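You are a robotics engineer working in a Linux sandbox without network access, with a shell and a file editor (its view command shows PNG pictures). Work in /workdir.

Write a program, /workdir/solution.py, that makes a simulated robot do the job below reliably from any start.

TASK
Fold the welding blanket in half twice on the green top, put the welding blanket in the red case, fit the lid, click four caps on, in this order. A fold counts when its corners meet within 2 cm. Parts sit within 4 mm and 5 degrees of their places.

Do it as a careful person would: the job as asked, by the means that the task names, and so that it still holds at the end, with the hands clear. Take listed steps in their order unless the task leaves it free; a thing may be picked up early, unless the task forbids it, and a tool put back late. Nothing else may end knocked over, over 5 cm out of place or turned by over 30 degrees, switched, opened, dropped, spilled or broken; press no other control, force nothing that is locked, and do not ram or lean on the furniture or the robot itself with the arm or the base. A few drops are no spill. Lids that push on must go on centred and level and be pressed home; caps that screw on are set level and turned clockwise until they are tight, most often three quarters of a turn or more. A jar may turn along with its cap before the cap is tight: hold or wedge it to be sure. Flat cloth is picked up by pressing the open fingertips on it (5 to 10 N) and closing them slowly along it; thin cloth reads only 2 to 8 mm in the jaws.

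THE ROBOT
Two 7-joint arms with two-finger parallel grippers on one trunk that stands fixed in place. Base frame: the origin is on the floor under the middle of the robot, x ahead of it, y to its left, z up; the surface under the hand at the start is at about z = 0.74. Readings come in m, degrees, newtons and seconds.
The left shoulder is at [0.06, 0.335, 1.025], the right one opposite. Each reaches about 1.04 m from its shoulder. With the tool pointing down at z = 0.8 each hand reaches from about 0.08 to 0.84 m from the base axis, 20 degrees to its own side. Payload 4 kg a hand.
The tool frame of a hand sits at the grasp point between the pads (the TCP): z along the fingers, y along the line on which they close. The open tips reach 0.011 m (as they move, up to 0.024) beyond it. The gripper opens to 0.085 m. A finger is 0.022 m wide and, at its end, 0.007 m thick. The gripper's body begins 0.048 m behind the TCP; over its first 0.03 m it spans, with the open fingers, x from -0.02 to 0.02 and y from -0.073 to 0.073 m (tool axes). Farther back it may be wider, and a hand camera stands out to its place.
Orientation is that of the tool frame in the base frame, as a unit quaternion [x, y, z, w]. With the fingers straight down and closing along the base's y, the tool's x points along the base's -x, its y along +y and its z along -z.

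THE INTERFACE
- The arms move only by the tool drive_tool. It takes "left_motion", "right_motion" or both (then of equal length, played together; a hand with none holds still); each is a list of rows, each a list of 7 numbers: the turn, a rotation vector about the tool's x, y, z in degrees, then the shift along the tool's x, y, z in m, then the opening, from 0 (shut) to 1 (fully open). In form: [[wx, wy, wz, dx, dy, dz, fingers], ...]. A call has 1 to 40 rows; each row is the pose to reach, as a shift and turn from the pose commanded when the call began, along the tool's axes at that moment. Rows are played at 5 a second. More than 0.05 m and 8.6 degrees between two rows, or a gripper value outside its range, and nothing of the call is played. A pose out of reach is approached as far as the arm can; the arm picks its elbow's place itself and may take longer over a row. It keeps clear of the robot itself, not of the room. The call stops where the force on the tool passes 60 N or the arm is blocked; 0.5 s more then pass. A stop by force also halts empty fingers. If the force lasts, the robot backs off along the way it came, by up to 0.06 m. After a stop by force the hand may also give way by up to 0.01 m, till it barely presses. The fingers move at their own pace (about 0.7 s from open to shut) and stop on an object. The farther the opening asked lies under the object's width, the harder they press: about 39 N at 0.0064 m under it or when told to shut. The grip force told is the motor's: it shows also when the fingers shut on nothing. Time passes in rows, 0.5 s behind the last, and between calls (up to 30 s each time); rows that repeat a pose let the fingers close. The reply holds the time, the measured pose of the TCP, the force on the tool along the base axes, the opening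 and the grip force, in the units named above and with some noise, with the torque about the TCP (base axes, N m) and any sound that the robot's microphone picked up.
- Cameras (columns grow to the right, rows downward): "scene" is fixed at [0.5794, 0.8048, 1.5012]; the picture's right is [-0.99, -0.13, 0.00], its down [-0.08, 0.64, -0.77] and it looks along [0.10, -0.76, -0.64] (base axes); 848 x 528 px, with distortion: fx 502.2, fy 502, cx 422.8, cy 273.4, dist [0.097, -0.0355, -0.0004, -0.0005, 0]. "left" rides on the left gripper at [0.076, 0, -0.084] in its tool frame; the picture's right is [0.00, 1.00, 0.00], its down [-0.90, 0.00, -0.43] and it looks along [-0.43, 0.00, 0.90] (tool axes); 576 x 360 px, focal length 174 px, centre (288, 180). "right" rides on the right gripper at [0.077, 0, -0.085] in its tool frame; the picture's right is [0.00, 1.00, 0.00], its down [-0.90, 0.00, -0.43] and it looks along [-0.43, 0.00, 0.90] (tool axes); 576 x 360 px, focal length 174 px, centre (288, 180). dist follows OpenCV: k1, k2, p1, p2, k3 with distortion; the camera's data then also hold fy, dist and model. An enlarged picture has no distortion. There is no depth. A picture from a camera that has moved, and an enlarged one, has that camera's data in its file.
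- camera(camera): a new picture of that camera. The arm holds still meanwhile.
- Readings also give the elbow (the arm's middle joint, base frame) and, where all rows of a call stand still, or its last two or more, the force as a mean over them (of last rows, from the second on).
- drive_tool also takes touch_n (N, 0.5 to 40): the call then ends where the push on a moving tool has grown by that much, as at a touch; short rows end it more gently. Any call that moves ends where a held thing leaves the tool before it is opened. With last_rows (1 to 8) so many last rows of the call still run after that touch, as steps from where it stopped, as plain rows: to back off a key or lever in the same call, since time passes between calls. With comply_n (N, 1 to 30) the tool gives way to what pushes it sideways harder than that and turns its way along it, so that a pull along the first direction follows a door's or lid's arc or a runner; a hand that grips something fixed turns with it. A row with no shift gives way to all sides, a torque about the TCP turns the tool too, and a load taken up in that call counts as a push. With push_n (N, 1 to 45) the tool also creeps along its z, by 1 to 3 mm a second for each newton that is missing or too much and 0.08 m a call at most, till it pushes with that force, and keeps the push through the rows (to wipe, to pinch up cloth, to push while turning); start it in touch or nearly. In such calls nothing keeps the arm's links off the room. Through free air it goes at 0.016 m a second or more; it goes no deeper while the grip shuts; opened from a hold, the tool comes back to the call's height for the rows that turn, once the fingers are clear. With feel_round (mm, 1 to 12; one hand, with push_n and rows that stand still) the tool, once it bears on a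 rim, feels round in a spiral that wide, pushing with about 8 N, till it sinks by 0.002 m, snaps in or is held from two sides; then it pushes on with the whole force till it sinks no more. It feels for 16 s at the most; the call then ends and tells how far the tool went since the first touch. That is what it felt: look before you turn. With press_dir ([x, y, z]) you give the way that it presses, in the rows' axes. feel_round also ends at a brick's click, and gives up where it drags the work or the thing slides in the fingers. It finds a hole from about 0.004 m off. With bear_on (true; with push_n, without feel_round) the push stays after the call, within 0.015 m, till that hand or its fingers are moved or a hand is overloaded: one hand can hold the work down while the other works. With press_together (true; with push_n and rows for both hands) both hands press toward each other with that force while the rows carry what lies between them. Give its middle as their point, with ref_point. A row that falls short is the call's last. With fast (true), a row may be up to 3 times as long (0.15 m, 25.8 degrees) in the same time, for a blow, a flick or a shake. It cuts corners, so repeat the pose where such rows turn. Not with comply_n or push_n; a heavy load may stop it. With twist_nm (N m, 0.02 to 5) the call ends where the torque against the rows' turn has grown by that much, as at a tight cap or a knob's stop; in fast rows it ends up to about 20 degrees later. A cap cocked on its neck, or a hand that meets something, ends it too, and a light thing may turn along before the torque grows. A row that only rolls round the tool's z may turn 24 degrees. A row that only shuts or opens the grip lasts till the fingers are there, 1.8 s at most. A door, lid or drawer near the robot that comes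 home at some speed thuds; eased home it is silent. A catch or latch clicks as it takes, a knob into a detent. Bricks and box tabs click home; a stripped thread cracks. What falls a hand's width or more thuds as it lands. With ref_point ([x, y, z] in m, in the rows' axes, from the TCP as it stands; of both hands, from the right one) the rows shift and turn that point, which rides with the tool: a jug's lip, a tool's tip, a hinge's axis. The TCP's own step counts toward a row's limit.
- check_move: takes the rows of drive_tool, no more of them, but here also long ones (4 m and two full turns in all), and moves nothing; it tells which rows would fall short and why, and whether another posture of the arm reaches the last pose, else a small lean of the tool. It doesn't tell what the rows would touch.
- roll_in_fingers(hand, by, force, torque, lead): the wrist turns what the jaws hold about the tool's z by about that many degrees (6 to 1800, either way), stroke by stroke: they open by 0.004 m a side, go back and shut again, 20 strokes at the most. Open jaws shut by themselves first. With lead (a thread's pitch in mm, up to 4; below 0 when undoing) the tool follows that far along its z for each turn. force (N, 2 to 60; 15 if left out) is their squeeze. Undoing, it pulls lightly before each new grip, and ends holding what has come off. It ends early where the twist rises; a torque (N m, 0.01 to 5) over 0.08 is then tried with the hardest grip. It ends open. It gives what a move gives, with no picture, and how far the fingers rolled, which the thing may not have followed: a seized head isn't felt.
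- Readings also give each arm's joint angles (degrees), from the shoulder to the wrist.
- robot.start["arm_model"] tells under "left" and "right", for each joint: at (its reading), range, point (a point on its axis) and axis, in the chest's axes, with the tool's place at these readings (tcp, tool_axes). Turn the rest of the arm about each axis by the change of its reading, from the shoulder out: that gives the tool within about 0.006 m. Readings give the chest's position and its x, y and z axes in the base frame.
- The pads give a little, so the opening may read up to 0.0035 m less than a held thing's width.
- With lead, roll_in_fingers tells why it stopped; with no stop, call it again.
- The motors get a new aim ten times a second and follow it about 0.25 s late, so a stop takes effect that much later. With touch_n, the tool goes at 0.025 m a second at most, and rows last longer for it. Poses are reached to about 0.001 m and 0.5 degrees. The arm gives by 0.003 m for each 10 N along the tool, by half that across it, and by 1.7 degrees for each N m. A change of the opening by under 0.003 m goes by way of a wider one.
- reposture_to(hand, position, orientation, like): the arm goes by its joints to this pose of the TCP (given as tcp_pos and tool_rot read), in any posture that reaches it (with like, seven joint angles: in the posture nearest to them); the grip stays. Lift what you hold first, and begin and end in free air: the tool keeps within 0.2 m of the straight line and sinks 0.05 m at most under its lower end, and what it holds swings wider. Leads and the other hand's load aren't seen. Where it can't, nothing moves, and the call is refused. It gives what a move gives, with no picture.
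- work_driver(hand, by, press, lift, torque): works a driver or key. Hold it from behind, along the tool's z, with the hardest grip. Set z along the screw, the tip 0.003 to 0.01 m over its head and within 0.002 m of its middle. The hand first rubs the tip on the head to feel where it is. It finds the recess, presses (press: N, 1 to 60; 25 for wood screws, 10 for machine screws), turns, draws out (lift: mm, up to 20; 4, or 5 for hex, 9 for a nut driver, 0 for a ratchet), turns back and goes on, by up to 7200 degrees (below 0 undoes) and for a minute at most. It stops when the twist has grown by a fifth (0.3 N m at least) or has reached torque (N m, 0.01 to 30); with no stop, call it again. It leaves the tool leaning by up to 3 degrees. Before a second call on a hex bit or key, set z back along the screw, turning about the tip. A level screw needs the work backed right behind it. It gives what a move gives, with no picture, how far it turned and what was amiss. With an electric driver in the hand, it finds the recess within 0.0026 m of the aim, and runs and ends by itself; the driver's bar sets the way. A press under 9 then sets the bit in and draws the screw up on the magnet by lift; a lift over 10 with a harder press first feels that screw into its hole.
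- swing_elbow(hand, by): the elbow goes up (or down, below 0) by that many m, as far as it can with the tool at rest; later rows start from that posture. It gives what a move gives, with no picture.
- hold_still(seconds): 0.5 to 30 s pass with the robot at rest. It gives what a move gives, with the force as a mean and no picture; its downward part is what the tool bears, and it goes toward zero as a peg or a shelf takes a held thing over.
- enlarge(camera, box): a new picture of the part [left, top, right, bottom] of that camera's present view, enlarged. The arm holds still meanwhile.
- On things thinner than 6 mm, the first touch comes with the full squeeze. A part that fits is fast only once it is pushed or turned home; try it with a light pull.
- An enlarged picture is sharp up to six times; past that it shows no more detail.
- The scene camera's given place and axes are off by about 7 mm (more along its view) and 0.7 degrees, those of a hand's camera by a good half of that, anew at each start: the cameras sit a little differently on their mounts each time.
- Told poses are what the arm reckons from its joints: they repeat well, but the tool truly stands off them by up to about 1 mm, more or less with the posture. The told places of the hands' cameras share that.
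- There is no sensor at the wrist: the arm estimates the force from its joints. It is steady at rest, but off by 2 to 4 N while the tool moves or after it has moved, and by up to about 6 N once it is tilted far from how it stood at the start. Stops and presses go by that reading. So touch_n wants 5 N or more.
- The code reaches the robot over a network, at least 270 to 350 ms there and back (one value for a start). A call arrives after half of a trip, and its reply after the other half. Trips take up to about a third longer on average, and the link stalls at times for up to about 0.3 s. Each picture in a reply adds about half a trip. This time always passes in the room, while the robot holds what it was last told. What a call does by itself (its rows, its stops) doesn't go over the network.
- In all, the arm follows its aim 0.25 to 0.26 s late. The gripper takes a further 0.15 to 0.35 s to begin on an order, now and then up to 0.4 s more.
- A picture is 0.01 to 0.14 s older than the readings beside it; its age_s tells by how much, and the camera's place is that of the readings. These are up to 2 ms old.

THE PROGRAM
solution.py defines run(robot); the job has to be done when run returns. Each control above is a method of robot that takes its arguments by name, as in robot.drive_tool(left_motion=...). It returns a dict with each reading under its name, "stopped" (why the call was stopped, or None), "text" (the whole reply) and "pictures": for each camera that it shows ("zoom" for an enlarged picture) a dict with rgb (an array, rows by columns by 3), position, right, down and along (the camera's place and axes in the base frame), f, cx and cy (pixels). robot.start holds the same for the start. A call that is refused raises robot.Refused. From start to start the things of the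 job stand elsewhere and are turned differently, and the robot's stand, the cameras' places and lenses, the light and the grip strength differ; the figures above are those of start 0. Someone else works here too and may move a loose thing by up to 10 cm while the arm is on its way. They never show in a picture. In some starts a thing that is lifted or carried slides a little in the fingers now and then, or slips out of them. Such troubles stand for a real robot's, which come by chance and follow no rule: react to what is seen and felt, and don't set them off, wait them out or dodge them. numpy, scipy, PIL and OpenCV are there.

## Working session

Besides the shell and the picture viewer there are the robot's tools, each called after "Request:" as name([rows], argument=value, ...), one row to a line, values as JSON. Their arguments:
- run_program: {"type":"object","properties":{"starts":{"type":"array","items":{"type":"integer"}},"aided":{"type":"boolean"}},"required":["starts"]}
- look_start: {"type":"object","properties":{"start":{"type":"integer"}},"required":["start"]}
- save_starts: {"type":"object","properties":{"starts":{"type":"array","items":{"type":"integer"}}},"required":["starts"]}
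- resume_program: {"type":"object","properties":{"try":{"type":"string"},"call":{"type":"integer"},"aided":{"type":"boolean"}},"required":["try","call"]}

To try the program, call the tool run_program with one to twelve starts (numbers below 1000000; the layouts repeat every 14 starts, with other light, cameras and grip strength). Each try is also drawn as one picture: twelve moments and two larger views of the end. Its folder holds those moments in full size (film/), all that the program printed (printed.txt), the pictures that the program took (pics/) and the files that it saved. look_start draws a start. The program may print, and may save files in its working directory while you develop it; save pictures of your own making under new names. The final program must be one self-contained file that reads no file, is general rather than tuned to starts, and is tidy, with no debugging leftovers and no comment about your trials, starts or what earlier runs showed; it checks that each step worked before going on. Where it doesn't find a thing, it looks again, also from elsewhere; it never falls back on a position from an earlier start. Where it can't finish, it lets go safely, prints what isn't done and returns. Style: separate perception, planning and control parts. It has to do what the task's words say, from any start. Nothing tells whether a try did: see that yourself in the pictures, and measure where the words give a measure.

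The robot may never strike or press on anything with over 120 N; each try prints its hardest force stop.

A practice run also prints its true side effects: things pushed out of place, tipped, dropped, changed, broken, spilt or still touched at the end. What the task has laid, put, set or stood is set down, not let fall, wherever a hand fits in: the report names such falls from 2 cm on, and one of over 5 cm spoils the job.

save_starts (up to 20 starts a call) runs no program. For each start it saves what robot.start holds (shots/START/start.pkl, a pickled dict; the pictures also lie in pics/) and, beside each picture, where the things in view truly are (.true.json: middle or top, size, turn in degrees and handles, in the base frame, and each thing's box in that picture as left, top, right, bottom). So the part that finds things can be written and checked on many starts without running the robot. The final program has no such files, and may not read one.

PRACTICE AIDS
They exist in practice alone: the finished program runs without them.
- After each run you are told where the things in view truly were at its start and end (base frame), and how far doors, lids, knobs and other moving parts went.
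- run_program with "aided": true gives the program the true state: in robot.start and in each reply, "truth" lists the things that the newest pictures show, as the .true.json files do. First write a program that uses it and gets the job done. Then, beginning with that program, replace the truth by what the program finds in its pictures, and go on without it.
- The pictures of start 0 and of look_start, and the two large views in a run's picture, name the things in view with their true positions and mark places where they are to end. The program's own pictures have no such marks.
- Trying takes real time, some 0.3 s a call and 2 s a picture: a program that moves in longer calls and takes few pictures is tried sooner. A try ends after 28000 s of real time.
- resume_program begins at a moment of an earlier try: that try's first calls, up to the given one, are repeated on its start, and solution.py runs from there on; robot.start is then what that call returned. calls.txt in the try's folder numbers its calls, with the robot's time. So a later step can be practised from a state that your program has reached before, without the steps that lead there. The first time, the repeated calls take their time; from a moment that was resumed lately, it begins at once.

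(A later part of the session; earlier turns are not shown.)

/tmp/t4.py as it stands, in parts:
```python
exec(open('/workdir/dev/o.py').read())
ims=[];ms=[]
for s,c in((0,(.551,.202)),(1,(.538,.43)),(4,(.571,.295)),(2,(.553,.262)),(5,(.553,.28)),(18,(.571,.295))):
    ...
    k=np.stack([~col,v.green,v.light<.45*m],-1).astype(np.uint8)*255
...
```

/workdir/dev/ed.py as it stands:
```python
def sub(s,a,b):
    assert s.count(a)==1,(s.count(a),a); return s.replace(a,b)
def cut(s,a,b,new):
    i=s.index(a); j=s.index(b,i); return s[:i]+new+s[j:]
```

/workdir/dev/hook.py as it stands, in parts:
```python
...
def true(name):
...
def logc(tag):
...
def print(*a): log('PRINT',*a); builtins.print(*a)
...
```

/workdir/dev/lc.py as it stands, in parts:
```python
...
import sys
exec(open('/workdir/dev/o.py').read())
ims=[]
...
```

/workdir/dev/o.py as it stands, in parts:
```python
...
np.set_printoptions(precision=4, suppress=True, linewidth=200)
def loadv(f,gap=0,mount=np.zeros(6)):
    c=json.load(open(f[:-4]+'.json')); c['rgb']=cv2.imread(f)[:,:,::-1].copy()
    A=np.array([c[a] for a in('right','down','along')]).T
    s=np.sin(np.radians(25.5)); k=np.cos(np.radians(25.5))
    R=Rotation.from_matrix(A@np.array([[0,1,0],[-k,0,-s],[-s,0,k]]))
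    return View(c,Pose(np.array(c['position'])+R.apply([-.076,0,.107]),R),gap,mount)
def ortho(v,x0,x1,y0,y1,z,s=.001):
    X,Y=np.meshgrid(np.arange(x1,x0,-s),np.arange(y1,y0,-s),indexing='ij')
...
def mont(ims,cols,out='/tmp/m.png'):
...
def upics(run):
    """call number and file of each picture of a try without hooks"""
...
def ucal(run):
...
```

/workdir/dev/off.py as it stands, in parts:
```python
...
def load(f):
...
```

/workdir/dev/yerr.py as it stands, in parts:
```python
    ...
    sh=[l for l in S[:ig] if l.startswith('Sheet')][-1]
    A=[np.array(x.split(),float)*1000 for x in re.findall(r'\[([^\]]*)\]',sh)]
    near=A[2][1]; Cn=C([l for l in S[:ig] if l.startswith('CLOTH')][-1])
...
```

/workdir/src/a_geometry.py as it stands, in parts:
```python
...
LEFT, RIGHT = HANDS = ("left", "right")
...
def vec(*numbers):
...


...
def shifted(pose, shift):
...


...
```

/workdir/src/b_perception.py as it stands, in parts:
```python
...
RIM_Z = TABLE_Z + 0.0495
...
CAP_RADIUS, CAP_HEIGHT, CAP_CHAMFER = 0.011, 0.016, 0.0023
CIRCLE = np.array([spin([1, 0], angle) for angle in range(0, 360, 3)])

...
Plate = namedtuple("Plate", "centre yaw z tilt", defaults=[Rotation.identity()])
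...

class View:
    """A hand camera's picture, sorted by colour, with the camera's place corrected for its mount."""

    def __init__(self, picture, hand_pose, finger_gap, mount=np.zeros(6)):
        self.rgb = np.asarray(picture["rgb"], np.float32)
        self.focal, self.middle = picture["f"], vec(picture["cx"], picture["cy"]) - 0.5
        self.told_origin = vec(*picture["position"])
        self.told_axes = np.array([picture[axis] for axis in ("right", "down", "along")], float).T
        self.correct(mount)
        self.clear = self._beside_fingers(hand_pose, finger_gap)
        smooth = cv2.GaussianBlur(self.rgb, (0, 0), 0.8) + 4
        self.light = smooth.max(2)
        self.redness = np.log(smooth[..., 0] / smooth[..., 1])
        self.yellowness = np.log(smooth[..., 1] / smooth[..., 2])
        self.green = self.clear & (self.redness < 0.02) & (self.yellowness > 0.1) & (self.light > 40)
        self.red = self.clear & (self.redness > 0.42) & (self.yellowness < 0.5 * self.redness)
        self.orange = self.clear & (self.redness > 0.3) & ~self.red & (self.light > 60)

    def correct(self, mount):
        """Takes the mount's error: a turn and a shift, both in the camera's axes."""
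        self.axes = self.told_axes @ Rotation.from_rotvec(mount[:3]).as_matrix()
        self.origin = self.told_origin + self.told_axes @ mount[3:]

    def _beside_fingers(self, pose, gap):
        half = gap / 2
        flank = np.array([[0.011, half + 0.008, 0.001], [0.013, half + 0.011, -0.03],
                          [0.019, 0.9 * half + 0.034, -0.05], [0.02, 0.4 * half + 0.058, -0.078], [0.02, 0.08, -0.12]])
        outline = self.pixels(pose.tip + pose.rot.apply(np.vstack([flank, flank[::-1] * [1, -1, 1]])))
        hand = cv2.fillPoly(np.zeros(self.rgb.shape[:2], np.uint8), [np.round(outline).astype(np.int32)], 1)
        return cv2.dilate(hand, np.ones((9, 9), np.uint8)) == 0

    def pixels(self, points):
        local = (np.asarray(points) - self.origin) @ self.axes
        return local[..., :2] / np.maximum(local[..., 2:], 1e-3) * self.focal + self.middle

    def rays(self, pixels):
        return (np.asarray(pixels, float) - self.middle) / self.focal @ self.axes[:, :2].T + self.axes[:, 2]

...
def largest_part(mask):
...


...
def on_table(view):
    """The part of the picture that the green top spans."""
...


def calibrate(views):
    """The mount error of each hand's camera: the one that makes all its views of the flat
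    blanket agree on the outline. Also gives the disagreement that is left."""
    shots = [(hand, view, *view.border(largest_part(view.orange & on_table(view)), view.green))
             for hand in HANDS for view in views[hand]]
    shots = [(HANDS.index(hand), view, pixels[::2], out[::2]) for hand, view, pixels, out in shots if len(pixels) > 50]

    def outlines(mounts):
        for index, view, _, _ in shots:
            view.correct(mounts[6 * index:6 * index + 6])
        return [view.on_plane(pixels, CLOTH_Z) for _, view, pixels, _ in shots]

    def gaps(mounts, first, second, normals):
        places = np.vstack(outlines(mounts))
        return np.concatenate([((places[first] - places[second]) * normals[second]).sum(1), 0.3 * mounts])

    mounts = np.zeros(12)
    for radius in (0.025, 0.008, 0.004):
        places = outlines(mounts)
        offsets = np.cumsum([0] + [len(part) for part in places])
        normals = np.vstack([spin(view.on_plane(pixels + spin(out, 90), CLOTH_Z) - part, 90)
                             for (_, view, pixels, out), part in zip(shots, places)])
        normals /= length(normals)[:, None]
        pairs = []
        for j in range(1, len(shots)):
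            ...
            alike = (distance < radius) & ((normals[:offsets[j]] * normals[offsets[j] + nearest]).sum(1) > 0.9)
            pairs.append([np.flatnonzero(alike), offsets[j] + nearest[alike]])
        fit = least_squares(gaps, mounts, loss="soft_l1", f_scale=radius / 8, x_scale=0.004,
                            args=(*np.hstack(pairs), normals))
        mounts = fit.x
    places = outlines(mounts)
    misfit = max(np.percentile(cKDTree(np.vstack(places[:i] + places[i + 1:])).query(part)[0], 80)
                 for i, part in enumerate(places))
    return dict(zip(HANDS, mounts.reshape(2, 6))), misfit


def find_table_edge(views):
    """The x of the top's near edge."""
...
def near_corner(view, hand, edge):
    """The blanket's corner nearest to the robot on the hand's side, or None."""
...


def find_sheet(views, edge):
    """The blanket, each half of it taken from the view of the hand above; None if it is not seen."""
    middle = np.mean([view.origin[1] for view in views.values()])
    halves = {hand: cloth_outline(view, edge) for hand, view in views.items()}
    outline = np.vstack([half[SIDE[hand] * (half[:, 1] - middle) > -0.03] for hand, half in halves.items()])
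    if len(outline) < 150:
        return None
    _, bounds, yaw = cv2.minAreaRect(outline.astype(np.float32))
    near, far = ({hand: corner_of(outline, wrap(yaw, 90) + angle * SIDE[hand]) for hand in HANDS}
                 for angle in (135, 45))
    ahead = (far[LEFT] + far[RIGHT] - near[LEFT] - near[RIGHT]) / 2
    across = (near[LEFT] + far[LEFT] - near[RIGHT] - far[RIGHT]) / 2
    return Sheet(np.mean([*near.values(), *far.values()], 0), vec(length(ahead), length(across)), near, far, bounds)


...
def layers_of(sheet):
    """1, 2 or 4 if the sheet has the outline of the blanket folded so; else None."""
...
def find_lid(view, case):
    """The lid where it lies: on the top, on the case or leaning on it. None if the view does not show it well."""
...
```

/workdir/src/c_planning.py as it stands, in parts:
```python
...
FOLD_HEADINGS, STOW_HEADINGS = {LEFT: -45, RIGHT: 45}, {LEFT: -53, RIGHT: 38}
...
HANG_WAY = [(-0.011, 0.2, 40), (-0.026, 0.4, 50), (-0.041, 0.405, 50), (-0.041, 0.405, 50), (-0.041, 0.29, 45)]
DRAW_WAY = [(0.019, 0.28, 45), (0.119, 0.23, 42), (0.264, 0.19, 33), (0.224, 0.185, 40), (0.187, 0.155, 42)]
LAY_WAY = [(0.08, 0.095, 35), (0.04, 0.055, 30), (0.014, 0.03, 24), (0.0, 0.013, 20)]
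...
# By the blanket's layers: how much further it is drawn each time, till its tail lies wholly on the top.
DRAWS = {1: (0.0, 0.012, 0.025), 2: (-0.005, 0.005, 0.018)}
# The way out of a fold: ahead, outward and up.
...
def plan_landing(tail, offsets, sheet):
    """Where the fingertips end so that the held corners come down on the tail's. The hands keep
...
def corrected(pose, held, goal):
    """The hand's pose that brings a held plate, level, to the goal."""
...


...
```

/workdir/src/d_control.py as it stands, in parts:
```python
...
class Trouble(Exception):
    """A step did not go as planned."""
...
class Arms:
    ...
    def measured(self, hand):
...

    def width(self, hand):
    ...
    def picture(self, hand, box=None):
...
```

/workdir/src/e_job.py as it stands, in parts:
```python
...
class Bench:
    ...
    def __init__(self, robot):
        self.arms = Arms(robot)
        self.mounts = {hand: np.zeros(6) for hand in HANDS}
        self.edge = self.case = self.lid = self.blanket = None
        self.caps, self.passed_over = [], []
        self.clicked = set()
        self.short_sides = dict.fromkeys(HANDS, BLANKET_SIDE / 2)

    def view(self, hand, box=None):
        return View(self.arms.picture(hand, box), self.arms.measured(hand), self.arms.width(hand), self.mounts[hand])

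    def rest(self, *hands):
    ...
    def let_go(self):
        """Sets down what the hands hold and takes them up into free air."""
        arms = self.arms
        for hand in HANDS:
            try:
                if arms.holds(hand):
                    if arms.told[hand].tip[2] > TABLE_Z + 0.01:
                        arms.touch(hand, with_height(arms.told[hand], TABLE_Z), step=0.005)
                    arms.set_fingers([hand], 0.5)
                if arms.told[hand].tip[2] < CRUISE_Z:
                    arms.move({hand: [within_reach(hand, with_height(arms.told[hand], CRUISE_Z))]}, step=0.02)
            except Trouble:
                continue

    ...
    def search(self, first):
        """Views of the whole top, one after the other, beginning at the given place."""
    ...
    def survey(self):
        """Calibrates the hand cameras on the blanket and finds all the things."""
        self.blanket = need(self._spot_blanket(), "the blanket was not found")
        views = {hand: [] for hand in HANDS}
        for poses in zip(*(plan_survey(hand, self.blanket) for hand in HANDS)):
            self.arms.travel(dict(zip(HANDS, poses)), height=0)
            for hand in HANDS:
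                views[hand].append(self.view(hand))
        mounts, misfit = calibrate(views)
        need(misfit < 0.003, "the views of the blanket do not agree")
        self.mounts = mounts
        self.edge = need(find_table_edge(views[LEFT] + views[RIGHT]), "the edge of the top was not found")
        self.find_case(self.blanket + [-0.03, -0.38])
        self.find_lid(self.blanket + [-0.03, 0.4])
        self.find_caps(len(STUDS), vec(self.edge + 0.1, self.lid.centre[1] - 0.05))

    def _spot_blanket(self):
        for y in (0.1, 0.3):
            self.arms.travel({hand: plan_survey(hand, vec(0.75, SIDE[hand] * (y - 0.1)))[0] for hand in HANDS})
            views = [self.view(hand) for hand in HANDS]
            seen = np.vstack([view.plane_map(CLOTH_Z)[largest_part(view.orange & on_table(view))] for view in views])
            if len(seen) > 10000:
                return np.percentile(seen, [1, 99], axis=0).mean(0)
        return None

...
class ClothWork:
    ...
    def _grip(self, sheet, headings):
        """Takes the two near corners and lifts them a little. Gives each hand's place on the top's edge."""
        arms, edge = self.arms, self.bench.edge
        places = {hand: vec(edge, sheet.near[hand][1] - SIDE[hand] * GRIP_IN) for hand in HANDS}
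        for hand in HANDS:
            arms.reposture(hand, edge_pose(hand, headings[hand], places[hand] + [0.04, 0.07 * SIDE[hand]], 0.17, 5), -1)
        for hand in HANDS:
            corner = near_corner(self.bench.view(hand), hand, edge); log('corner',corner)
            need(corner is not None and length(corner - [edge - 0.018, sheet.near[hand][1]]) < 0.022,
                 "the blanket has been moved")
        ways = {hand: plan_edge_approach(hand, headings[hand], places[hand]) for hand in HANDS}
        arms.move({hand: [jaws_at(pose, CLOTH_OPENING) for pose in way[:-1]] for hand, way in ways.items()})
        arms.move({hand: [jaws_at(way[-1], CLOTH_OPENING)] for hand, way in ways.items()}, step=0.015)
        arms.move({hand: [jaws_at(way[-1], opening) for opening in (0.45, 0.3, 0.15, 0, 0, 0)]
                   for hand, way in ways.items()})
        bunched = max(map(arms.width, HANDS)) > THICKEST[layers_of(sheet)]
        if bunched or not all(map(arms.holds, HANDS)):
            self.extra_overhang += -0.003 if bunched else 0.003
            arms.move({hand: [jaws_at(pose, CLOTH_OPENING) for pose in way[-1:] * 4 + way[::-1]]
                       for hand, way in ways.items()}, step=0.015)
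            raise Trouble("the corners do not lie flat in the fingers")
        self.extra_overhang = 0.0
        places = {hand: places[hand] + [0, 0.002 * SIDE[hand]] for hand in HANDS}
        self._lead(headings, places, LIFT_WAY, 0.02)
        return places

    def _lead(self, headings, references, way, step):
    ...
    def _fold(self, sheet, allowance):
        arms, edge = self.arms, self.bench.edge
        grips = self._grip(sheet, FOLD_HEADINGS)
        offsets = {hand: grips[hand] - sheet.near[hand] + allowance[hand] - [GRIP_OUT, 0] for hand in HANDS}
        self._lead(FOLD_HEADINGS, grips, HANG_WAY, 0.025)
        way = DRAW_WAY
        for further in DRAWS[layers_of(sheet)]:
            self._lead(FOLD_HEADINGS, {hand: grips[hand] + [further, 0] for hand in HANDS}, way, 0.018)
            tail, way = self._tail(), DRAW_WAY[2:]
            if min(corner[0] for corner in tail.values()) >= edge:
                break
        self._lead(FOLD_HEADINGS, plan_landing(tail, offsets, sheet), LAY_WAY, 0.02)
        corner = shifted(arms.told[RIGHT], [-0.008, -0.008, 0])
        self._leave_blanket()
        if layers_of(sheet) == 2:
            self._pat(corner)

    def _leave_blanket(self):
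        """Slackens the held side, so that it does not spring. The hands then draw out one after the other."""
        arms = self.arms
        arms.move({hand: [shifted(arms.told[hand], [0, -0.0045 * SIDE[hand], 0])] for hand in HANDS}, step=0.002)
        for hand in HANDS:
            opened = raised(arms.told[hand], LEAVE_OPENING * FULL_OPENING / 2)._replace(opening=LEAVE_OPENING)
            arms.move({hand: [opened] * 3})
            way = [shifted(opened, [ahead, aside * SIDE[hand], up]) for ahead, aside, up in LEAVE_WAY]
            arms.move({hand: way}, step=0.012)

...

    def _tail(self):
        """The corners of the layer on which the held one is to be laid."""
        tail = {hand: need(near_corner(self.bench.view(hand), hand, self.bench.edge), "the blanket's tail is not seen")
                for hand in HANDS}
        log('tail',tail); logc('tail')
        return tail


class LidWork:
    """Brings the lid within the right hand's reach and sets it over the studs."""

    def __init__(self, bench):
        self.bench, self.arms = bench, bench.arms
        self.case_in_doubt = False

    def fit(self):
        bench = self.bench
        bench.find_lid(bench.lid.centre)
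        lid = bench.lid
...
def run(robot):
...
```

```bash
cd /workdir && sed -i 's/c=fit_case(vc,reg); c2=/c=fit_case(vc,reg)\n        if not c: print("no case",s); continue\n        c2=/' /tmp/t4.py && time python3 /tmp/t4.py
```

```text
no case 68
no case 68
no case 68
no case 68
mis rms | case x y yaw z tx ty | lid x y z tx ty | edge L R | extra
6 37 
 mean [ 1.   0.6  1.  -0.8 -0.1 -1.6 -4.9 -5.3  0.2 -0.3 -0.3 -1.2  1.4  0.1 -0.1  0.   0.   0.  -0.   0.  -0. ] 
 sd   [0.3 0.1 0.9 0.8 1.5 0.6 2.6 2.6 0.9 1.1 0.6 2.2 2.7 0.9 1.1 0.  0.  0.  0.  0.  0. ] 
 68   None
9 37 
 mean [ 0.7  0.4  1.1 -0.9  0.3 -1.6 -5.  -5.9  0.2 -0.1 -0.2 -1.   1.3 -0.   0.   0.  -0.   1.3 -0.   0.  -0. ] 
 sd   [0.1 0.  0.8 0.6 1.2 0.4 2.6 2.3 1.  0.8 0.3 2.  2.5 0.7 0.8 1.5 1.1 2.3 0.  0.  0. ] 
 68   None
9w 37 
 mean [ 0.7  0.4  1.1 -0.9  0.4 -1.6 -5.  -5.9  0.2 -0.1 -0.2 -1.   1.3 -0.   0.   0.  -0.   1.4 -0.   0.  -0. ] 
 sd   [0.1 0.  0.8 0.6 1.2 0.4 2.6 2.3 1.  0.8 0.3 2.  2.5 0.7 0.8 1.5 1.1 2.6 0.  0.  0. ] 
 68   None
12 37 
 mean [ 0.7  0.4  1.3 -1.   1.4 -1.4 -4.8 -5.1 -0.1  0.2 -0.1 -1.3  1.3 -0.3  0.1 -0.7  0.2  2.3 -0.2  0.4  0. ] 
 sd   [0.1 0.  0.8 0.7 2.  0.6 2.6 2.2 1.  0.9 0.4 2.  2.3 0.8 0.8 1.4 1.  2.8 0.3 0.4 1.2] 
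 68   None
real	1m7.757s
user	2m11.684s
sys	0m1.108s
```

```bash
cd /workdir && grep -n "light [<>]\|light\]\|\.rgb" src/*.py; cat src/d_control.py; sed -n 1,22p src/a_geometry.py
```

```text
src/b_perception.py:32:        self.rgb = np.asarray(picture["rgb"], np.float32)
src/b_perception.py:38:        smooth = cv2.GaussianBlur(self.rgb, (0, 0), 0.8) + 4
src/b_perception.py:42:        self.green = self.clear & (self.redness < 0.02) & (self.yellowness > 0.1) & (self.light > 40)
src/b_perception.py:44:        self.orange = self.clear & (self.redness > 0.3) & ~self.red & (self.light > 60)
src/b_perception.py:56:        hand = cv2.fillPoly(np.zeros(self.rgb.shape[:2], np.uint8), [np.round(outline).astype(np.int32)], 1)
src/b_perception.py:70:        rows, columns = np.indices(self.rgb.shape[:2])
src/b_perception.py:89:        colours = np.stack([sample(self.rgb[..., channel], line) for channel in range(3)], -1)
src/b_perception.py:272:    black = region & ~view.red & ~view.orange & (view.light < 0.75 * np.median(view.light[region]))
src/b_perception.py:379:    contrast = [np.std(view.at(view.rgb[..., 1] * view.clear, lid.centre + spin(side * band, lid.yaw), lid.z))
# ======================================================================================
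# Control
# ======================================================================================

class Trouble(Exception):
    """A step did not go as planned."""


class Slipped(Trouble):
    """What a hand held has left its fingers."""


class Arms:
    """Moves the hands along poses in the base frame and keeps the newest readings."""

    def __init__(self, robot):
        self.robot = robot
        self.reply = robot.start
        self.told = {hand: self.measured(hand)._replace(opening=min(1.0, self.width(hand) / FULL_OPENING))
                     for hand in HANDS}
        self.wrist_bend = dict.fromkeys(HANDS)
        self.snaps = 0

    def measured(self, hand):
        rot = Rotation.from_quat(self.reply[hand + "_tool_rot"])
        return Pose(vec(*self.reply[hand + "_tcp_pos"]) + rot.apply([0, 0, TCP_TO_TIP]), rot)

    def width(self, hand):
        return self.reply[hand + "_gripper_width"]

    def holds(self, hand):
        return self.reply[hand + "_grasp_force"] > 4 and self.width(hand) > 0.0007

    def picture(self, hand, box=None):
        if box:
            return self.robot.enlarge(camera=hand, box=box)["pictures"]["zoom"]
        return self.robot.camera(camera=hand)["pictures"][hand]

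    def move(self, paths, step=0.04, turn=8.0, **options):
        """Leads each hand through its poses; the hands pass corresponding poses together."""
        rows = {hand: [] for hand in paths}
        last = dict(self.told)
        for goals in zip(*paths.values()):
            legs = {hand: (last[hand], goal if goal.opening is not None
                           else goal._replace(opening=last[hand].opening))
                    for hand, goal in zip(paths, goals)}
            count = max(max(length(b.tip - a.tip) / step, angle_between(a.rot, b.rot) / turn)
                        for a, b in legs.values())
            for hand, (a, b) in legs.items():
                swing = (a.rot.inv() * b.rot).as_rotvec()
                for part in np.linspace(0, 1, max(1, int(np.ceil(count - 1e-6))) + 1)[1:]:
                    rows[hand].append(Pose(a.tip + part * (b.tip - a.tip), a.rot * Rotation.from_rotvec(part * swing),
                                           a.opening + part * (b.opening - a.opening)))
                last[hand] = b
        for first in range(0, len(next(iter(rows.values()))), 40):
            self._play({hand: poses[first:first + 40] for hand, poses in rows.items()}, options)
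            if self.reply["stopped"]:
                break

    def _call(self, control, **arguments):
        try:
            self.reply = control(**arguments)
        except self.robot.Refused as refusal:
            raise Trouble(f"a move was refused ({refusal})") from refusal
        self.snaps += any(line.startswith("heard") and "snap" in line for line in self.reply["text"].splitlines())

    def _play(self, rows, options):
        motions = {hand + "_motion": [self._row(self.told[hand], pose) for pose in poses]
                   for hand, poses in rows.items()}
        self._call(self.robot.drive_tool, **motions, **options)
        stop = self.reply["stopped"] or ""
        short = "out of reach" in self.reply["text"]
        for hand, poses in rows.items():
            self.told[hand] = poses[-1]
            if stop or short or "push_n" in options or "comply_n" in options:
                self.told[hand] = self.measured(hand)._replace(opening=poses[-1].opening)
        if "left the tool" in stop:
            raise Slipped("the load slipped from the fingers")
        if stop and "feel_round" not in options and not ("touch_n" in options and "changed by as much" in stop):
            raise Trouble("the arm was stopped: " + stop)
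        if short and any(length(self.told[hand].tip - poses[-1].tip) > 0.004 for hand, poses in rows.items()):
            raise Trouble("a pose was out of reach")

    @staticmethod
    def _tcp(pose):
        return pose.tip - pose.rot.apply([0, 0, TCP_TO_TIP])

    def _row(self, start, pose):
        back = start.rot.inv()
        shift = back.apply(self._tcp(pose) - self._tcp(start))
        turn = (back * pose.rot).as_rotvec(degrees=True)
        return [float(number) for number in (*turn, *shift, np.clip(pose.opening, 0, 1))]

    def touch(self, hand, pose, force=6, step=0.002):
        """Goes slowly toward the pose and tells whether something was met on the way."""
        self.move({hand: [pose]}, step=step, touch_n=force)
        return bool(self.reply["stopped"])

    def press(self, hand, force, rows=4, **options):
        down = self.told[hand].rot.inv().apply(-UP)
        self.move({hand: [self.told[hand]] * rows}, push_n=force, press_dir=down.tolist(), **options)

    def set_fingers(self, hands, opening):
        self.move({hand: [self.told[hand]._replace(opening=opening)] * 2 for hand in hands})

    def reposture(self, hand, pose, wrist_bend):
        """Takes the arm by its joints to the pose, if need be by way of a place further out."""
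        for detour in (0.0, 0.05, 0.1, 0.16):
            by_way_of = within_reach(hand, shifted(pose, [0, detour * SIDE[hand], detour / 2]))
            try:
                self._reposture(hand, by_way_of, wrist_bend)
            except Trouble:
                continue
            if detour:
                self.move({hand: [pose]})
            return
        raise Trouble("the arm found no way to its posture")

    def _reposture(self, hand, pose, wrist_bend):
        self._call(self.robot.reposture_to, hand=hand, position=self._tcp(pose).tolist(),
                   orientation=pose.rot.as_quat().tolist(), like=joint_angles(hand, pose, wrist_bend))
        arrived = not self.reply["stopped"]
        self.told[hand] = (pose if arrived else self.measured(hand))._replace(opening=self.told[hand].opening)
        self.wrist_bend[hand] = wrist_bend if arrived else None
        if not arrived:
            raise Trouble("the arm was stopped: " + self.reply["stopped"])

    def travel(self, goals, height=CRUISE_Z, **options):
        """Takes hands to their goals, fingers downward, crossing no lower than the height."""
        for hand, goal in goals.items():
            self._reckon_anew(hand)
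            if self.wrist_bend[hand] != 1:
                self.reposture(hand, plan_upright(hand, self.told[hand], goal), 1)
        self.follow({hand: plan_travel(hand, self.told[hand], goal, height) for hand, goal in goals.items()}, **options)

    def follow(self, paths, **options):
        """Leads hands along paths through free air and sees to it that they end at the last pose."""
        count = max(len(path) for path in paths.values())
        self.move({hand: path + path[-1:] * (count - len(path)) for hand, path in paths.items()}, **options)
        astray = {hand: path[-1:] for hand, path in paths.items() if self._reckon_anew(hand)}
        if astray:
            self.move(astray, step=0.01)

    def _reckon_anew(self, hand):
        """Rows count from the commanded pose, which a press leaves uncertain. Where the free hand
        stands off it, the measured pose is taken instead."""
        told, measured = self.told[hand], self.measured(hand)
        astray = length(told.tip - measured.tip) > 0.002 or angle_between(told.rot, measured.rot) > 0.5
        log('RECKON',round(1000*length(told.tip - measured.tip),1),round(np.degrees((told.rot.inv() * measured.rot).magnitude()),2))
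        if astray:
            self.told[hand] = measured._replace(opening=told.opening)
        return astray


"""Fold the welding blanket twice, lay it in the red case, fit the lid and click four caps on.

The file has five parts: geometry, perception, planning, control, and the job that joins them.
Lengths are in metres, angles in degrees, places in the robot's base frame.
"""
from collections import namedtuple
from contextlib import contextmanager

import cv2
import numpy as np
from scipy import ndimage
from scipy.optimize import least_squares
from scipy.spatial import cKDTree
from scipy.spatial.transform import Rotation

# ======================================================================================
# Geometry
# ======================================================================================

LEFT, RIGHT = HANDS = ("left", "right")
SIDE = {LEFT: 1, RIGHT: -1}
UP = np.array([0.0, 0.0, 1.0])
```

```bash
cd /workdir && python3 - <<'E'
import sys; sys.path.insert(0,'dev')
from ed import *
p='src/b_perception.py'; s=open(p).read()
s=cut(s,'class View:','    def _beside_fingers','''class View:
    """A hand camera's picture, sorted by colour, with the camera's place and colour cast corrected."""

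    def __init__(self, picture, hand_pose, finger_gap, mount, gains):
        self.raw = np.asarray(picture["rgb"], np.float32)
        self.focal, self.middle = picture["f"], vec(picture["cx"], picture["cy"]) - 0.5
        self.told_origin = vec(*picture["position"])
        self.told_axes = np.array([picture[axis] for axis in ("right", "down", "along")], float).T
        self.correct(mount)
        self.clear = self._beside_fingers(hand_pose, finger_gap)
        self.balance(gains)

    def correct(self, mount):
        """Takes the mount's error: a turn and a shift in the camera's axes, and the wrist's lean in the base's."""
        turn, lean = Rotation.from_rotvec([mount[:3], mount[6:]]).as_matrix()
        self.axes = lean @ self.told_axes @ turn
        self.origin = self.told_origin + self.told_axes @ mount[3:6]

    def balance(self, gains):
        """Takes the factors for the three colours, and sorts the pixels anew."""
        self.rgb = self.raw * np.float32(gains)
        smooth = cv2.GaussianBlur(self.rgb, (0, 0), 0.8) + 4
        self.light = smooth.max(2)
        self.redness = np.log(smooth[..., 0] / smooth[..., 1])
        self.yellowness = np.log(smooth[..., 1] / smooth[..., 2])
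        self.green = self.clear & (self.redness < 0.02) & (self.yellowness > 0.1) & (self.light > 40)
        self.red = self.clear & (self.redness > 0.42) & (self.yellowness < 0.5 * self.redness)
        self.orange = self.clear & (self.redness > 0.3) & ~self.red & (self.light > 60)

''')
s=sub(s,"np.zeros(self.rgb.shape[:2], np.uint8), [np.round","np.zeros(self.raw.shape[:2], np.uint8), [np.round")
s=sub(s,"CIRCLE = np.array(","TOP_COLOUR = (102, 116, 88)\nCIRCLE = np.array(")
s=sub(s,'''def calibrate(views):''','''def colour_gains(view):
    """The factors that give the green top its usual colour in this camera's pictures."""
    greenish = view.clear & (view.redness < 0.12) & (view.yellowness - view.redness > 0.22) & (view.light > 30)
    top = largest_part(greenish)
    return TOP_COLOUR / np.median(view.raw[top], axis=0) if top.sum() > 2000 else np.ones(3)


def calibrate(views):''')
s=sub(s,"mounts[6 * index:6 * index + 6]","mounts.reshape(2, -1)[index]")
s=sub(s,"mounts = np.zeros(12)","mounts = np.zeros(18)")
s=sub(s,"mounts.reshape(2, 6)","mounts.reshape(2, -1)")
s=sub(s,'''def find_sheet(views, edge):''','''def find_tail(views, sheet, edge):
    """The corners of the held blanket's trailing side; None unless both are seen lying on the top."""
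    tail = {hand: near_corner(view, hand, edge) for hand, view in views.items()}
    log('tail',tail); logc('tail')
    if any(corner is None or not 0 <= corner[0] - edge < 0.1 for corner in tail.values()):
        return None
    left, right = (tail[hand] - sheet.near[hand] for hand in HANDS)
    return tail if abs(left[1] - right[1]) < 0.03 and abs(left[0] - right[0]) < 0.06 and abs(left[1]) < 0.06 else None


def find_sheet(views, edge):''')
open(p,'w').write(s)

p='src/e_job.py'; s=open(p).read()
s=sub(s,'''        self.mounts = {hand: np.zeros(6) for hand in HANDS}
''','''        self.mounts = {hand: np.zeros(9) for hand in HANDS}
        self.gains = {hand: np.ones(3) for hand in HANDS}
''')
s=sub(s,'''        return View(self.arms.picture(hand, box), self.arms.measured(hand), self.arms.width(hand), self.mounts[hand])
''','''        arms = self.arms
        return View(arms.picture(hand, box), arms.measured(hand), arms.width(hand), self.mounts[hand], self.gains[hand])
''')
s=sub(s,"misfit < 0.003","misfit < 0.004")
s=sub(s,'''            views = [self.view(hand) for hand in HANDS]
            seen =''','''            views = [self.view(hand) for hand in HANDS]
            for hand, view in zip(HANDS, views):
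                self.gains[hand] = colour_gains(view)
                view.balance(self.gains[hand])
            seen =''')
s=cut(s,'''        self._lead(FOLD_HEADINGS, grips, HANG_WAY, 0.025)''','''        corner = shifted(arms.told[RIGHT]''','''        tail = self._draw(sheet, grips)
        self._lead(FOLD_HEADINGS, plan_landing(tail, offsets, sheet), LAY_WAY, 0.02)
''')
s=sub(s,'''        arms, edge = self.arms, self.bench.edge
        grips = self._grip(sheet, FOLD_HEADINGS)''','''        grips = self._grip(sheet, FOLD_HEADINGS)''')
s=sub(s,"corner = shifted(arms.told[RIGHT], [-0.008","corner = shifted(self.arms.told[RIGHT], [-0.008")
s=sub(s,'''    def _leave_blanket(self):''','''    def _draw(self, sheet, grips):
        """Hangs the blanket in front of the top and draws it back on. Gives the corners of its tail."""
        for _ in range(3):
            self._lead(FOLD_HEADINGS, grips, HANG_WAY, 0.025)
            for draws, further in enumerate(DRAWS[layers_of(sheet)]):
                places = {hand: grips[hand] + [further, 0] for hand in HANDS}
                self._lead(FOLD_HEADINGS, places, DRAW_WAY[2:] if draws else DRAW_WAY, 0.018)
                tail = find_tail({hand: self.bench.view(hand) for hand in HANDS}, sheet, self.bench.edge)
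                if tail:
                    return tail
        raise Trouble("the blanket's tail is not seen on the top")

    def _leave_blanket(self):''')
s=cut(s,'''
    def _tail(self):''','''

class LidWork''','')
open(p,'w').write(s)
p='src/c_planning.py'; s=open(p).read()
s=sub(s,"DRAWS = {1: (0.0, 0.012, 0.025), 2: (-0.005, 0.005, 0.018)}","DRAWS = {1: (0.0, 0.012, 0.025, 0.04), 2: (-0.005, 0.005, 0.018, 0.033)}")
open(p,'w').write(s)

p='dev/o.py'; s=open(p).read()
s=sub(s,"def loadv(f,gap=0,mount=np.zeros(6)):","""_G={}
def gains_for(f):
    d=os.path.dirname(f); run=d.split('/')[-2]; h=f[:-4].split('_')[-1]
    if h not in HANDS:
        fs=sorted(glob.glob(d+'/*.png'),key=lambda f:int(os.path.basename(f).split('_')[0])); h=fs[fs.index(f)-1][:-4].split('_')[-1]
    n=run.split('start')[-1]
    if (n,h) not in _G:
        r=pickle.load(open('/tmp/runs.pkl','rb')).get(int(n) if n.isdigit() else -1,run)
        _G[n,h]=colour_gains(loadv([g for _,g in upics(r) if h in g][0],gains=np.ones(3)))
    return _G[n,h]
def loadv(f,gap=0,mount=np.zeros(9),gains=None):
    mount=np.r_[mount,np.zeros(9-len(mount))]; gains=gains_for(f) if gains is None else gains""")
s=sub(s,"gap,mount)\n","gap,mount,gains)\n")
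s="log=logc=lambda *a:None\n"+s
open(p,'w').write(s)
E
rm /tmp/cal_*; sed -n '/^class LidWork/,+3p' src/e_job.py; grep -n "^class LidWork" -B8 src/e_job.py
cat > /tmp/t.py <<'E'
import os; os.environ['OMP_NUM_THREADS']='1'; os.environ['OPENBLAS_NUM_THREADS']='1'
exec(open('dev/o.py').read())
import re
from multiprocessing import Pool
def job(a):
    s,r=a; F=[f for n,f in upics(r)]; V={h:[loadv(f) for f in F[2:12] if h in f] for h in HANDS}
    m,mis=calibrate(V); pickle.dump((m,find_table_edge(V[LEFT]+V[RIGHT])),open(f'/tmp/cal_{r}.pkl','wb'))
    o=[]
    for h in HANDS:
        v=V[h][2]; b=largest_part(v.orange&on_table(v)); v0=loadv(F[HANDS.index(h)],gains=np.ones(3))
        n=largest_part(v0.clear&(v0.redness<.12)&(v0.yellowness-v0.redness>.22)&(v0.light>30)).sum()
        o.append([s,mis*1000,n/1000,np.median(v.redness[v.green]),np.median(v.yellowness[v.green]),np.median(v.light[v.green]),np.median(v.redness[b]),np.median(v.yellowness[b]),np.median(v.light[b]),np.median(v.redness[v.red]),np.median(v.yellowness[v.red])])
    return o
with Pool(2) as p: A=np.vstack(p.map(job,sorted(pickle.load(open('/tmp/runs.pkl','rb')).items())))
np.set_printoptions(precision=2)
print(A.mean(0),A.std(0),A.min(0),A.max(0),A[A.argmin(0),0],A[A.argmax(0),0],sep='\n')
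r='068_start73'; m,edge=ucal(r); P=dict(upics(r)); print([near_corner(loadv(P[n],0,m[h]),h,edge) for n,h in((49,LEFT),(50,RIGHT))])
# spread of the tail's plausibility measures
R=[]
for f in glob.glob('runs/0[4-6]*/log.txt'):
    for l in open(f):
        if l.startswith('Sheet'): S=[np.array(x.split(),float) for x in re.findall(r'\[([^\]]*)\]',l)]
        if l.startswith('tail'):
            T=[np.array(x.split(','),float) for x in re.findall(r'\[([^\]]*)\]',l)]
            if len(T)==2 and min(T[0][0],T[1][0])>.511: a,b=T[0]-S[1],T[1]-S[2]; R.append([a[1]-b[1],a[0]-b[0],a[1],max(T[0][0],T[1][0])-.511])
print(len(R),np.percentile(np.array(R)*1000,[0,2,50,98,100],axis=0))
E
python3 /tmp/t.py
```

```text
class LidWork:
    """Brings the lid within the right hand's reach and sets it over the studs."""

    def __init__(self, bench):
325-        """Lays the corners flat that stand up after the right hand's grip."""
326-        arms = self.arms
327-        clear = arms.told[RIGHT]
328-        arms.move({RIGHT: [raised(corner, 0.05), raised(corner, 0.015)]}, step=0.015)
329-        arms.touch(RIGHT, raised(corner, -0.012))
330-        arms.move({RIGHT: [raised(corner, 0.04), clear]}, step=0.015)
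331-
332-
333:class LidWork:
[ 38.1    0.71  27.26  -0.13   0.26 124.89   0.6    0.58 193.69   0.88   0.21]
[21.54  0.11  8.01  0.01  0.01  8.88  0.02  0.01 15.36  0.03  0.01]
[  0.     0.61  14.3   -0.16   0.23 105.41   0.53   0.54 156.23   0.78   0.18]
[ 75.     1.59  42.02  -0.11   0.3  153.23   0.65   0.62 237.97   0.96   0.25]
[ 0. 61. 16. 63. 51. 48. 22. 57. 22. 22. 57.]
[75. 68. 38. 72. 63. 71. 67.  7. 51. 75. 63.]
[array([0.52, 0.16]), array([ 0.54, -0.24])]
235 [[ -5.1  -33.4  -25.3    2.6 ]
 [ -4.5  -22.42 -24.23   8.47]
 [ -0.5   -7.1   -9.5   25.1 ]
 [  7.96   7.11   5.23  43.36]
 [ 18.2   15.1   13.6   48.3 ]]
```

```bash
cd /workdir && ls dev; cat > /tmp/t.py <<'E'
exec(open('dev/o.py').read())
r='068_start66'; m,edge=ucal(r); ims=[]
case=Plate(vec(.715,-.485),-90,RIM_Z)
for n,f in upics(r):
    if 140<n<205 and 'zoom' not in f:
        h=f[:-4].split('_')[-1]; v=loadv(f,0,m[h])
        if v.origin[1]<-.3:
            print(n,h,v.origin,find_lid(v,case)); im=v.raw[:,:,::-1].astype(np.uint8).copy(); cv2.putText(im,str(n),(5,25),0,.8,(255,255,255),2); ims.append(im)
mont(ims[:6],2)
E
python3 /tmp/t.py
```

```text
cl.sh
e1.py
e10.py
e11.py
e12.py
e13.py
e14.py
e15.py
e16.py
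e17.py
e18.py
e19.py
e2.py
e20.py
e21.py
e22.py
e3.py
e4.py
e5.py
e6.py
e7.py
e8.py
e9.py
ed.py
final.py
fs.py
gs.py
hook.py
kin.py
l.sh
lc.py
lg.sh
lib0.py
lib1.py
mk.sh
mont.py
o.py
off.py
res.sh
s.sh
sum.sh
tl.py
yerr.py
149 right [ 0.6891 -0.4833  1.0722] P([ 0.6684 -0.0197] 269.7 z0.7431 t[-0.1  0.3])
157 right [ 0.7188 -0.414   0.9439] None
164 right [ 0.6826 -0.4812  1.0927] P([ 0.716  -0.4892] 270.8 z0.8033 t[0.1 2.8])
166 right [ 0.6819 -0.4828  1.0928] P([ 0.7159 -0.489 ] 270.8 z0.8034 t[0.1 2.8])
168 right [ 0.7227 -0.4165  0.9723] P([ 0.716  -0.4891] 270.8 z0.8031 t[-0.2  2.9])
179 right [ 0.6912 -0.4831  1.072 ] P([ 0.671  -0.0205] 270.0 z0.7432 t[-0.   0.3])
188 right [ 0.7193 -0.4131  0.944 ] None
195 right [ 0.6825 -0.4823  1.0929] P([ 0.717  -0.4856] 269.9 z0.7955 t[ 0.1 -0.2])
197 right [ 0.6826 -0.4823  1.0928] P([ 0.7171 -0.4856] 269.9 z0.7955 t[ 0.  -0.2])
199 right [ 0.8353 -0.4842  1.0089] None
201 right [ 0.5566 -0.4821  1.0088] None
```

View /tmp/m.png

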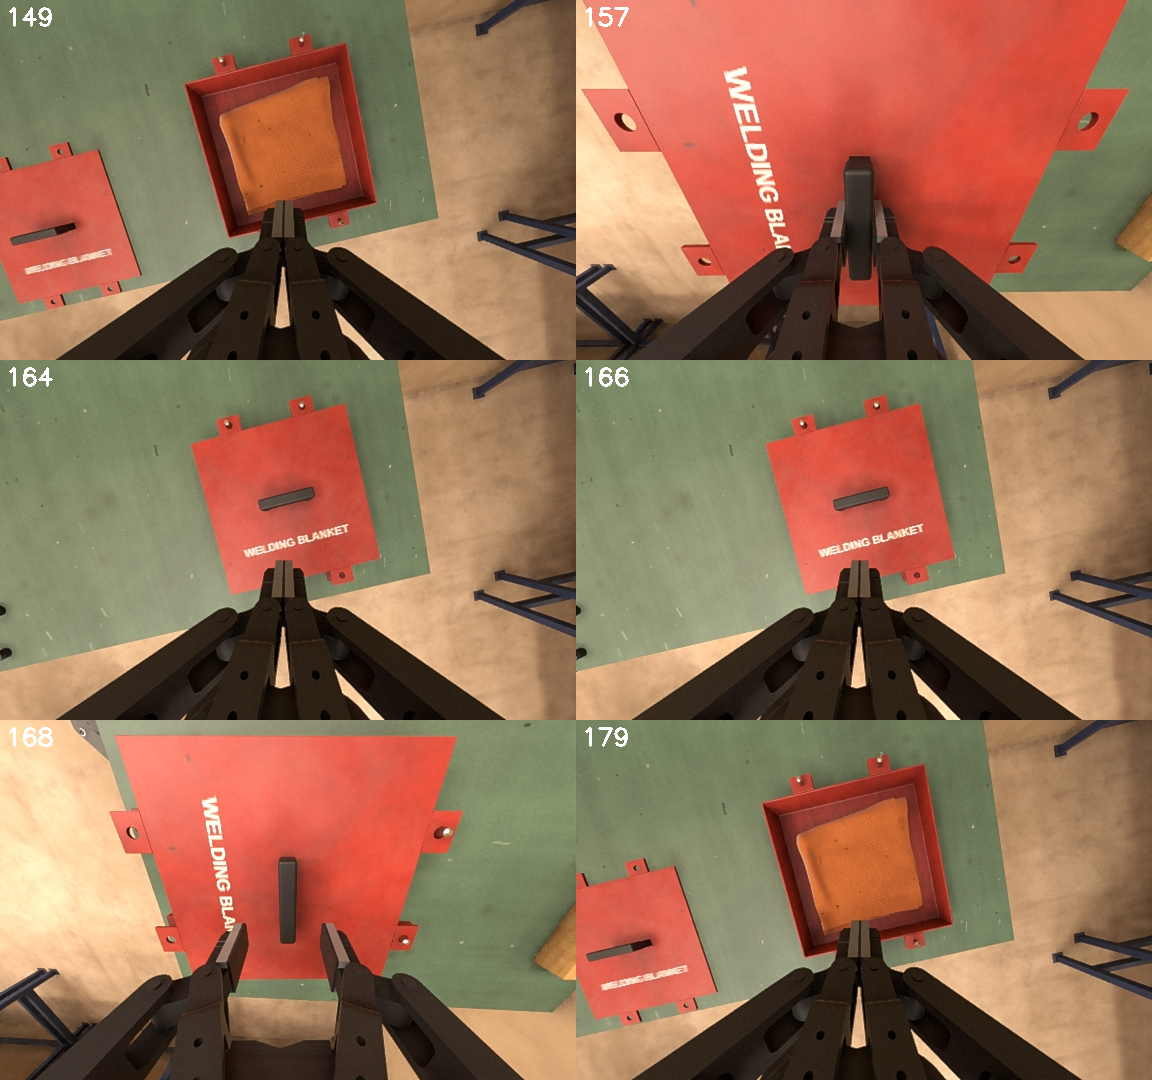

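```bash
cd /workdir && cat > /tmp/t.py <<'E'
import glob,re,numpy as np
np.set_printoptions(precision=1,suppress=True,linewidth=200)
R=[]
for f in sorted(glob.glob('runs/0[3-6]*/log.txt')):
    L=open(f).read().splitlines()
    for i,l in enumerate(L):
        if l.startswith('held P(') and 'z0.7958' in L[i+1] and 'T(' in l:
            P=lambda l:np.array([*map(float,re.search(r'P\(\[([^\]]*)\]',l).group(1).split()),float(re.search(r'\] (-?[\d.]+) z',l).group(1))])
            s=int(re.search(r'start(\d+)',f).group(1)); import json
            tc=[t for t in json.load(open(f'shots/{s%14}/pics/000_scene.true.json'))['things'] if t['name']=='blanket case'][0]['top']
            T=np.array(json.loads(re.search(r'T\((\[[^\]]*\])',l).group(1)))
            h,g=P(l),P(L[i+1]); pressed=any('[press<_carry' in x for x in L[i:i+7])
            j7=[x for x in L[:i] if ' J[' in x][-1].split(',')[-1].split(']')[0]
            R.append([*(h[:2]-T[:2])*1000,*(g[:2]-tc[:2])*1000,pressed,float(j7)]); 
R=np.array(R); print(len(R))
for sel in(R[:,5]>0,R[:,5]<=0):
    A=R[sel]; print(len(A),A.mean(0),A.std(0),'net',(A[:,2:4]-A[:,:2]).mean(0),(A[:,2:4]-A[:,:2]).std(0))
print(R[R[:,4]>0])
E
python3 /tmp/t.py; sed -n 155,164p runs/068_start66/calls.txt; sed -n 186,196p runs/068_start66/calls.txt; grep -n "def outline_gaps" -A28 src/b_perception.py
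```

```text
30
30 [ 0.9  0.9  0.8 -0.5  0.5 80.9] [2.  1.  1.  1.  0.5 7. ] net [-0.1 -1.4] [1.8 0.6]
0 [nan nan nan nan nan nan] [nan nan nan nan nan nan] net [nan nan] [nan nan]
[[-2.3 -0.2  1.3 -1.3  1.  90. ]
 [-2.   1.   0.  -0.2  1.  78. ]
 [ 3.2  0.5  1.7 -1.2  1.  79. ]
 [-2.8  0.7  0.5 -2.3  1.  90. ]
 [-2.8  0.5 -1.2 -0.2  1.  78. ]
 [ 2.9  0.3  1.3 -2.   1.  79. ]
 [ 1.5  0.5  0.1 -1.4  1.  90. ]
 [-1.9 -1.4  0.4 -1.3  1.  89. ]
 [-0.8  0.3  2.3 -1.   1.  89. ]
 [ 1.6  3.  -0.5  1.2  1.  90. ]
 [-0.4  0.7  2.4 -1.3  1.  84. ]
 [-1.8 -1.4  0.5 -1.3  1.  90. ]
 [ 3.3  0.3  1.4 -0.6  1.  70. ]
 [ 1.7  0.7  0.5 -1.2  1.  79. ]
 [ 1.   2.9 -0.4  1.2  1.  90. ]]
155 397.8 s drive_tool
156 404.9 s drive_tool
157 405.3 s camera
158 406.9 s drive_tool
159 409.6 s drive_tool
160 414.6 s drive_tool
161 416.4 s drive_tool
162 417.7 s drive_tool
163 422.0 s drive_tool
164 422.3 s camera
186 474.5 s drive_tool
187 475.7 s drive_tool
188 476.0 s camera
189 477.5 s drive_tool
190 480.2 s drive_tool
191 485.6 s drive_tool
192 487.4 s drive_tool
193 488.8 s drive_tool
194 492.8 s drive_tool
195 493.1 s camera
196 494.9 s drive_tool
313:def outline_gaps(view, plate, pixels):
314-    """How far the pixels lie off the plate's outline, measured in the plate's plane."""
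315-    middle, level = at_height(plate.centre, plate.z), plate.tilt.inv()
316-    origin, rays = middle + level.apply(view.origin - middle), level.apply(view.rays(pixels))
317-    return plate_distance(plate, ray_hits(origin, rays, plate.z))
318-
319-
320-def fit_plate(view, region, guesses, may_tilt=True, beside=None):
321-    """The plate whose outline is the region's, or None. A known plate beside or under it may
322-    account for a part of that outline."""
323-    pixels, _ = view.border(region, view.clear & ~view.red & ~region)
324-    if len(pixels) < 100:
325-        return None
326-
327-    def plate_of(state):
328-        return Plate(state[:2], 400 * state[2], state[3], Rotation.from_rotvec([*(8 * may_tilt * state[4:]), 0]))
329-
330-    def gaps(state, z):
331-        return np.concatenate([outline_gaps(view, plate_of(state), pixels), 0.1 * (state[3:] - [z, 0, 0])])
332-
333-    def settled(guess):
334-        state = vec(*guess.centre, guess.yaw / 400, guess.z, *guess.tilt.as_rotvec()[:2] / 8)
335-        for scale in (0.005, 0.0007):
336-            fit = least_squares(gaps, state, loss="cauchy", f_scale=scale, args=(guess.z,), max_nfev=40)
337-            state = fit.x
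338-        return fit
339-
340-    fits = [fit for fit in map(settled, guesses) if -0.02 < fit.x[3] - TABLE_Z < 0.13]
341-    if not fits:/tmp/t.py:17: RuntimeWarning: Mean of empty slice.
  A=R[sel]; print(len(A),A.mean(0),A.std(0),'net',(A[:,2:4]-A[:,:2]).mean(0),(A[:,2:4]-A[:,:2]).std(0))
numpy/_core/_methods.py:136: RuntimeWarning: invalid value encountered in divide
  ret = um.true_divide(
numpy/_core/_methods.py:222: RuntimeWarning: Degrees of freedom <= 0 for slice
  ret = _var(a, axis=axis, dtype=dtype, out=out, ddof=ddof,
numpy/_core/_methods.py:180: RuntimeWarning: invalid value encountered in divide
  arrmean = um.true_divide(arrmean, div, out=arrmean,
numpy/_core/_methods.py:211: RuntimeWarning: invalid value encountered in divide
  ret = um.true_divide(
```

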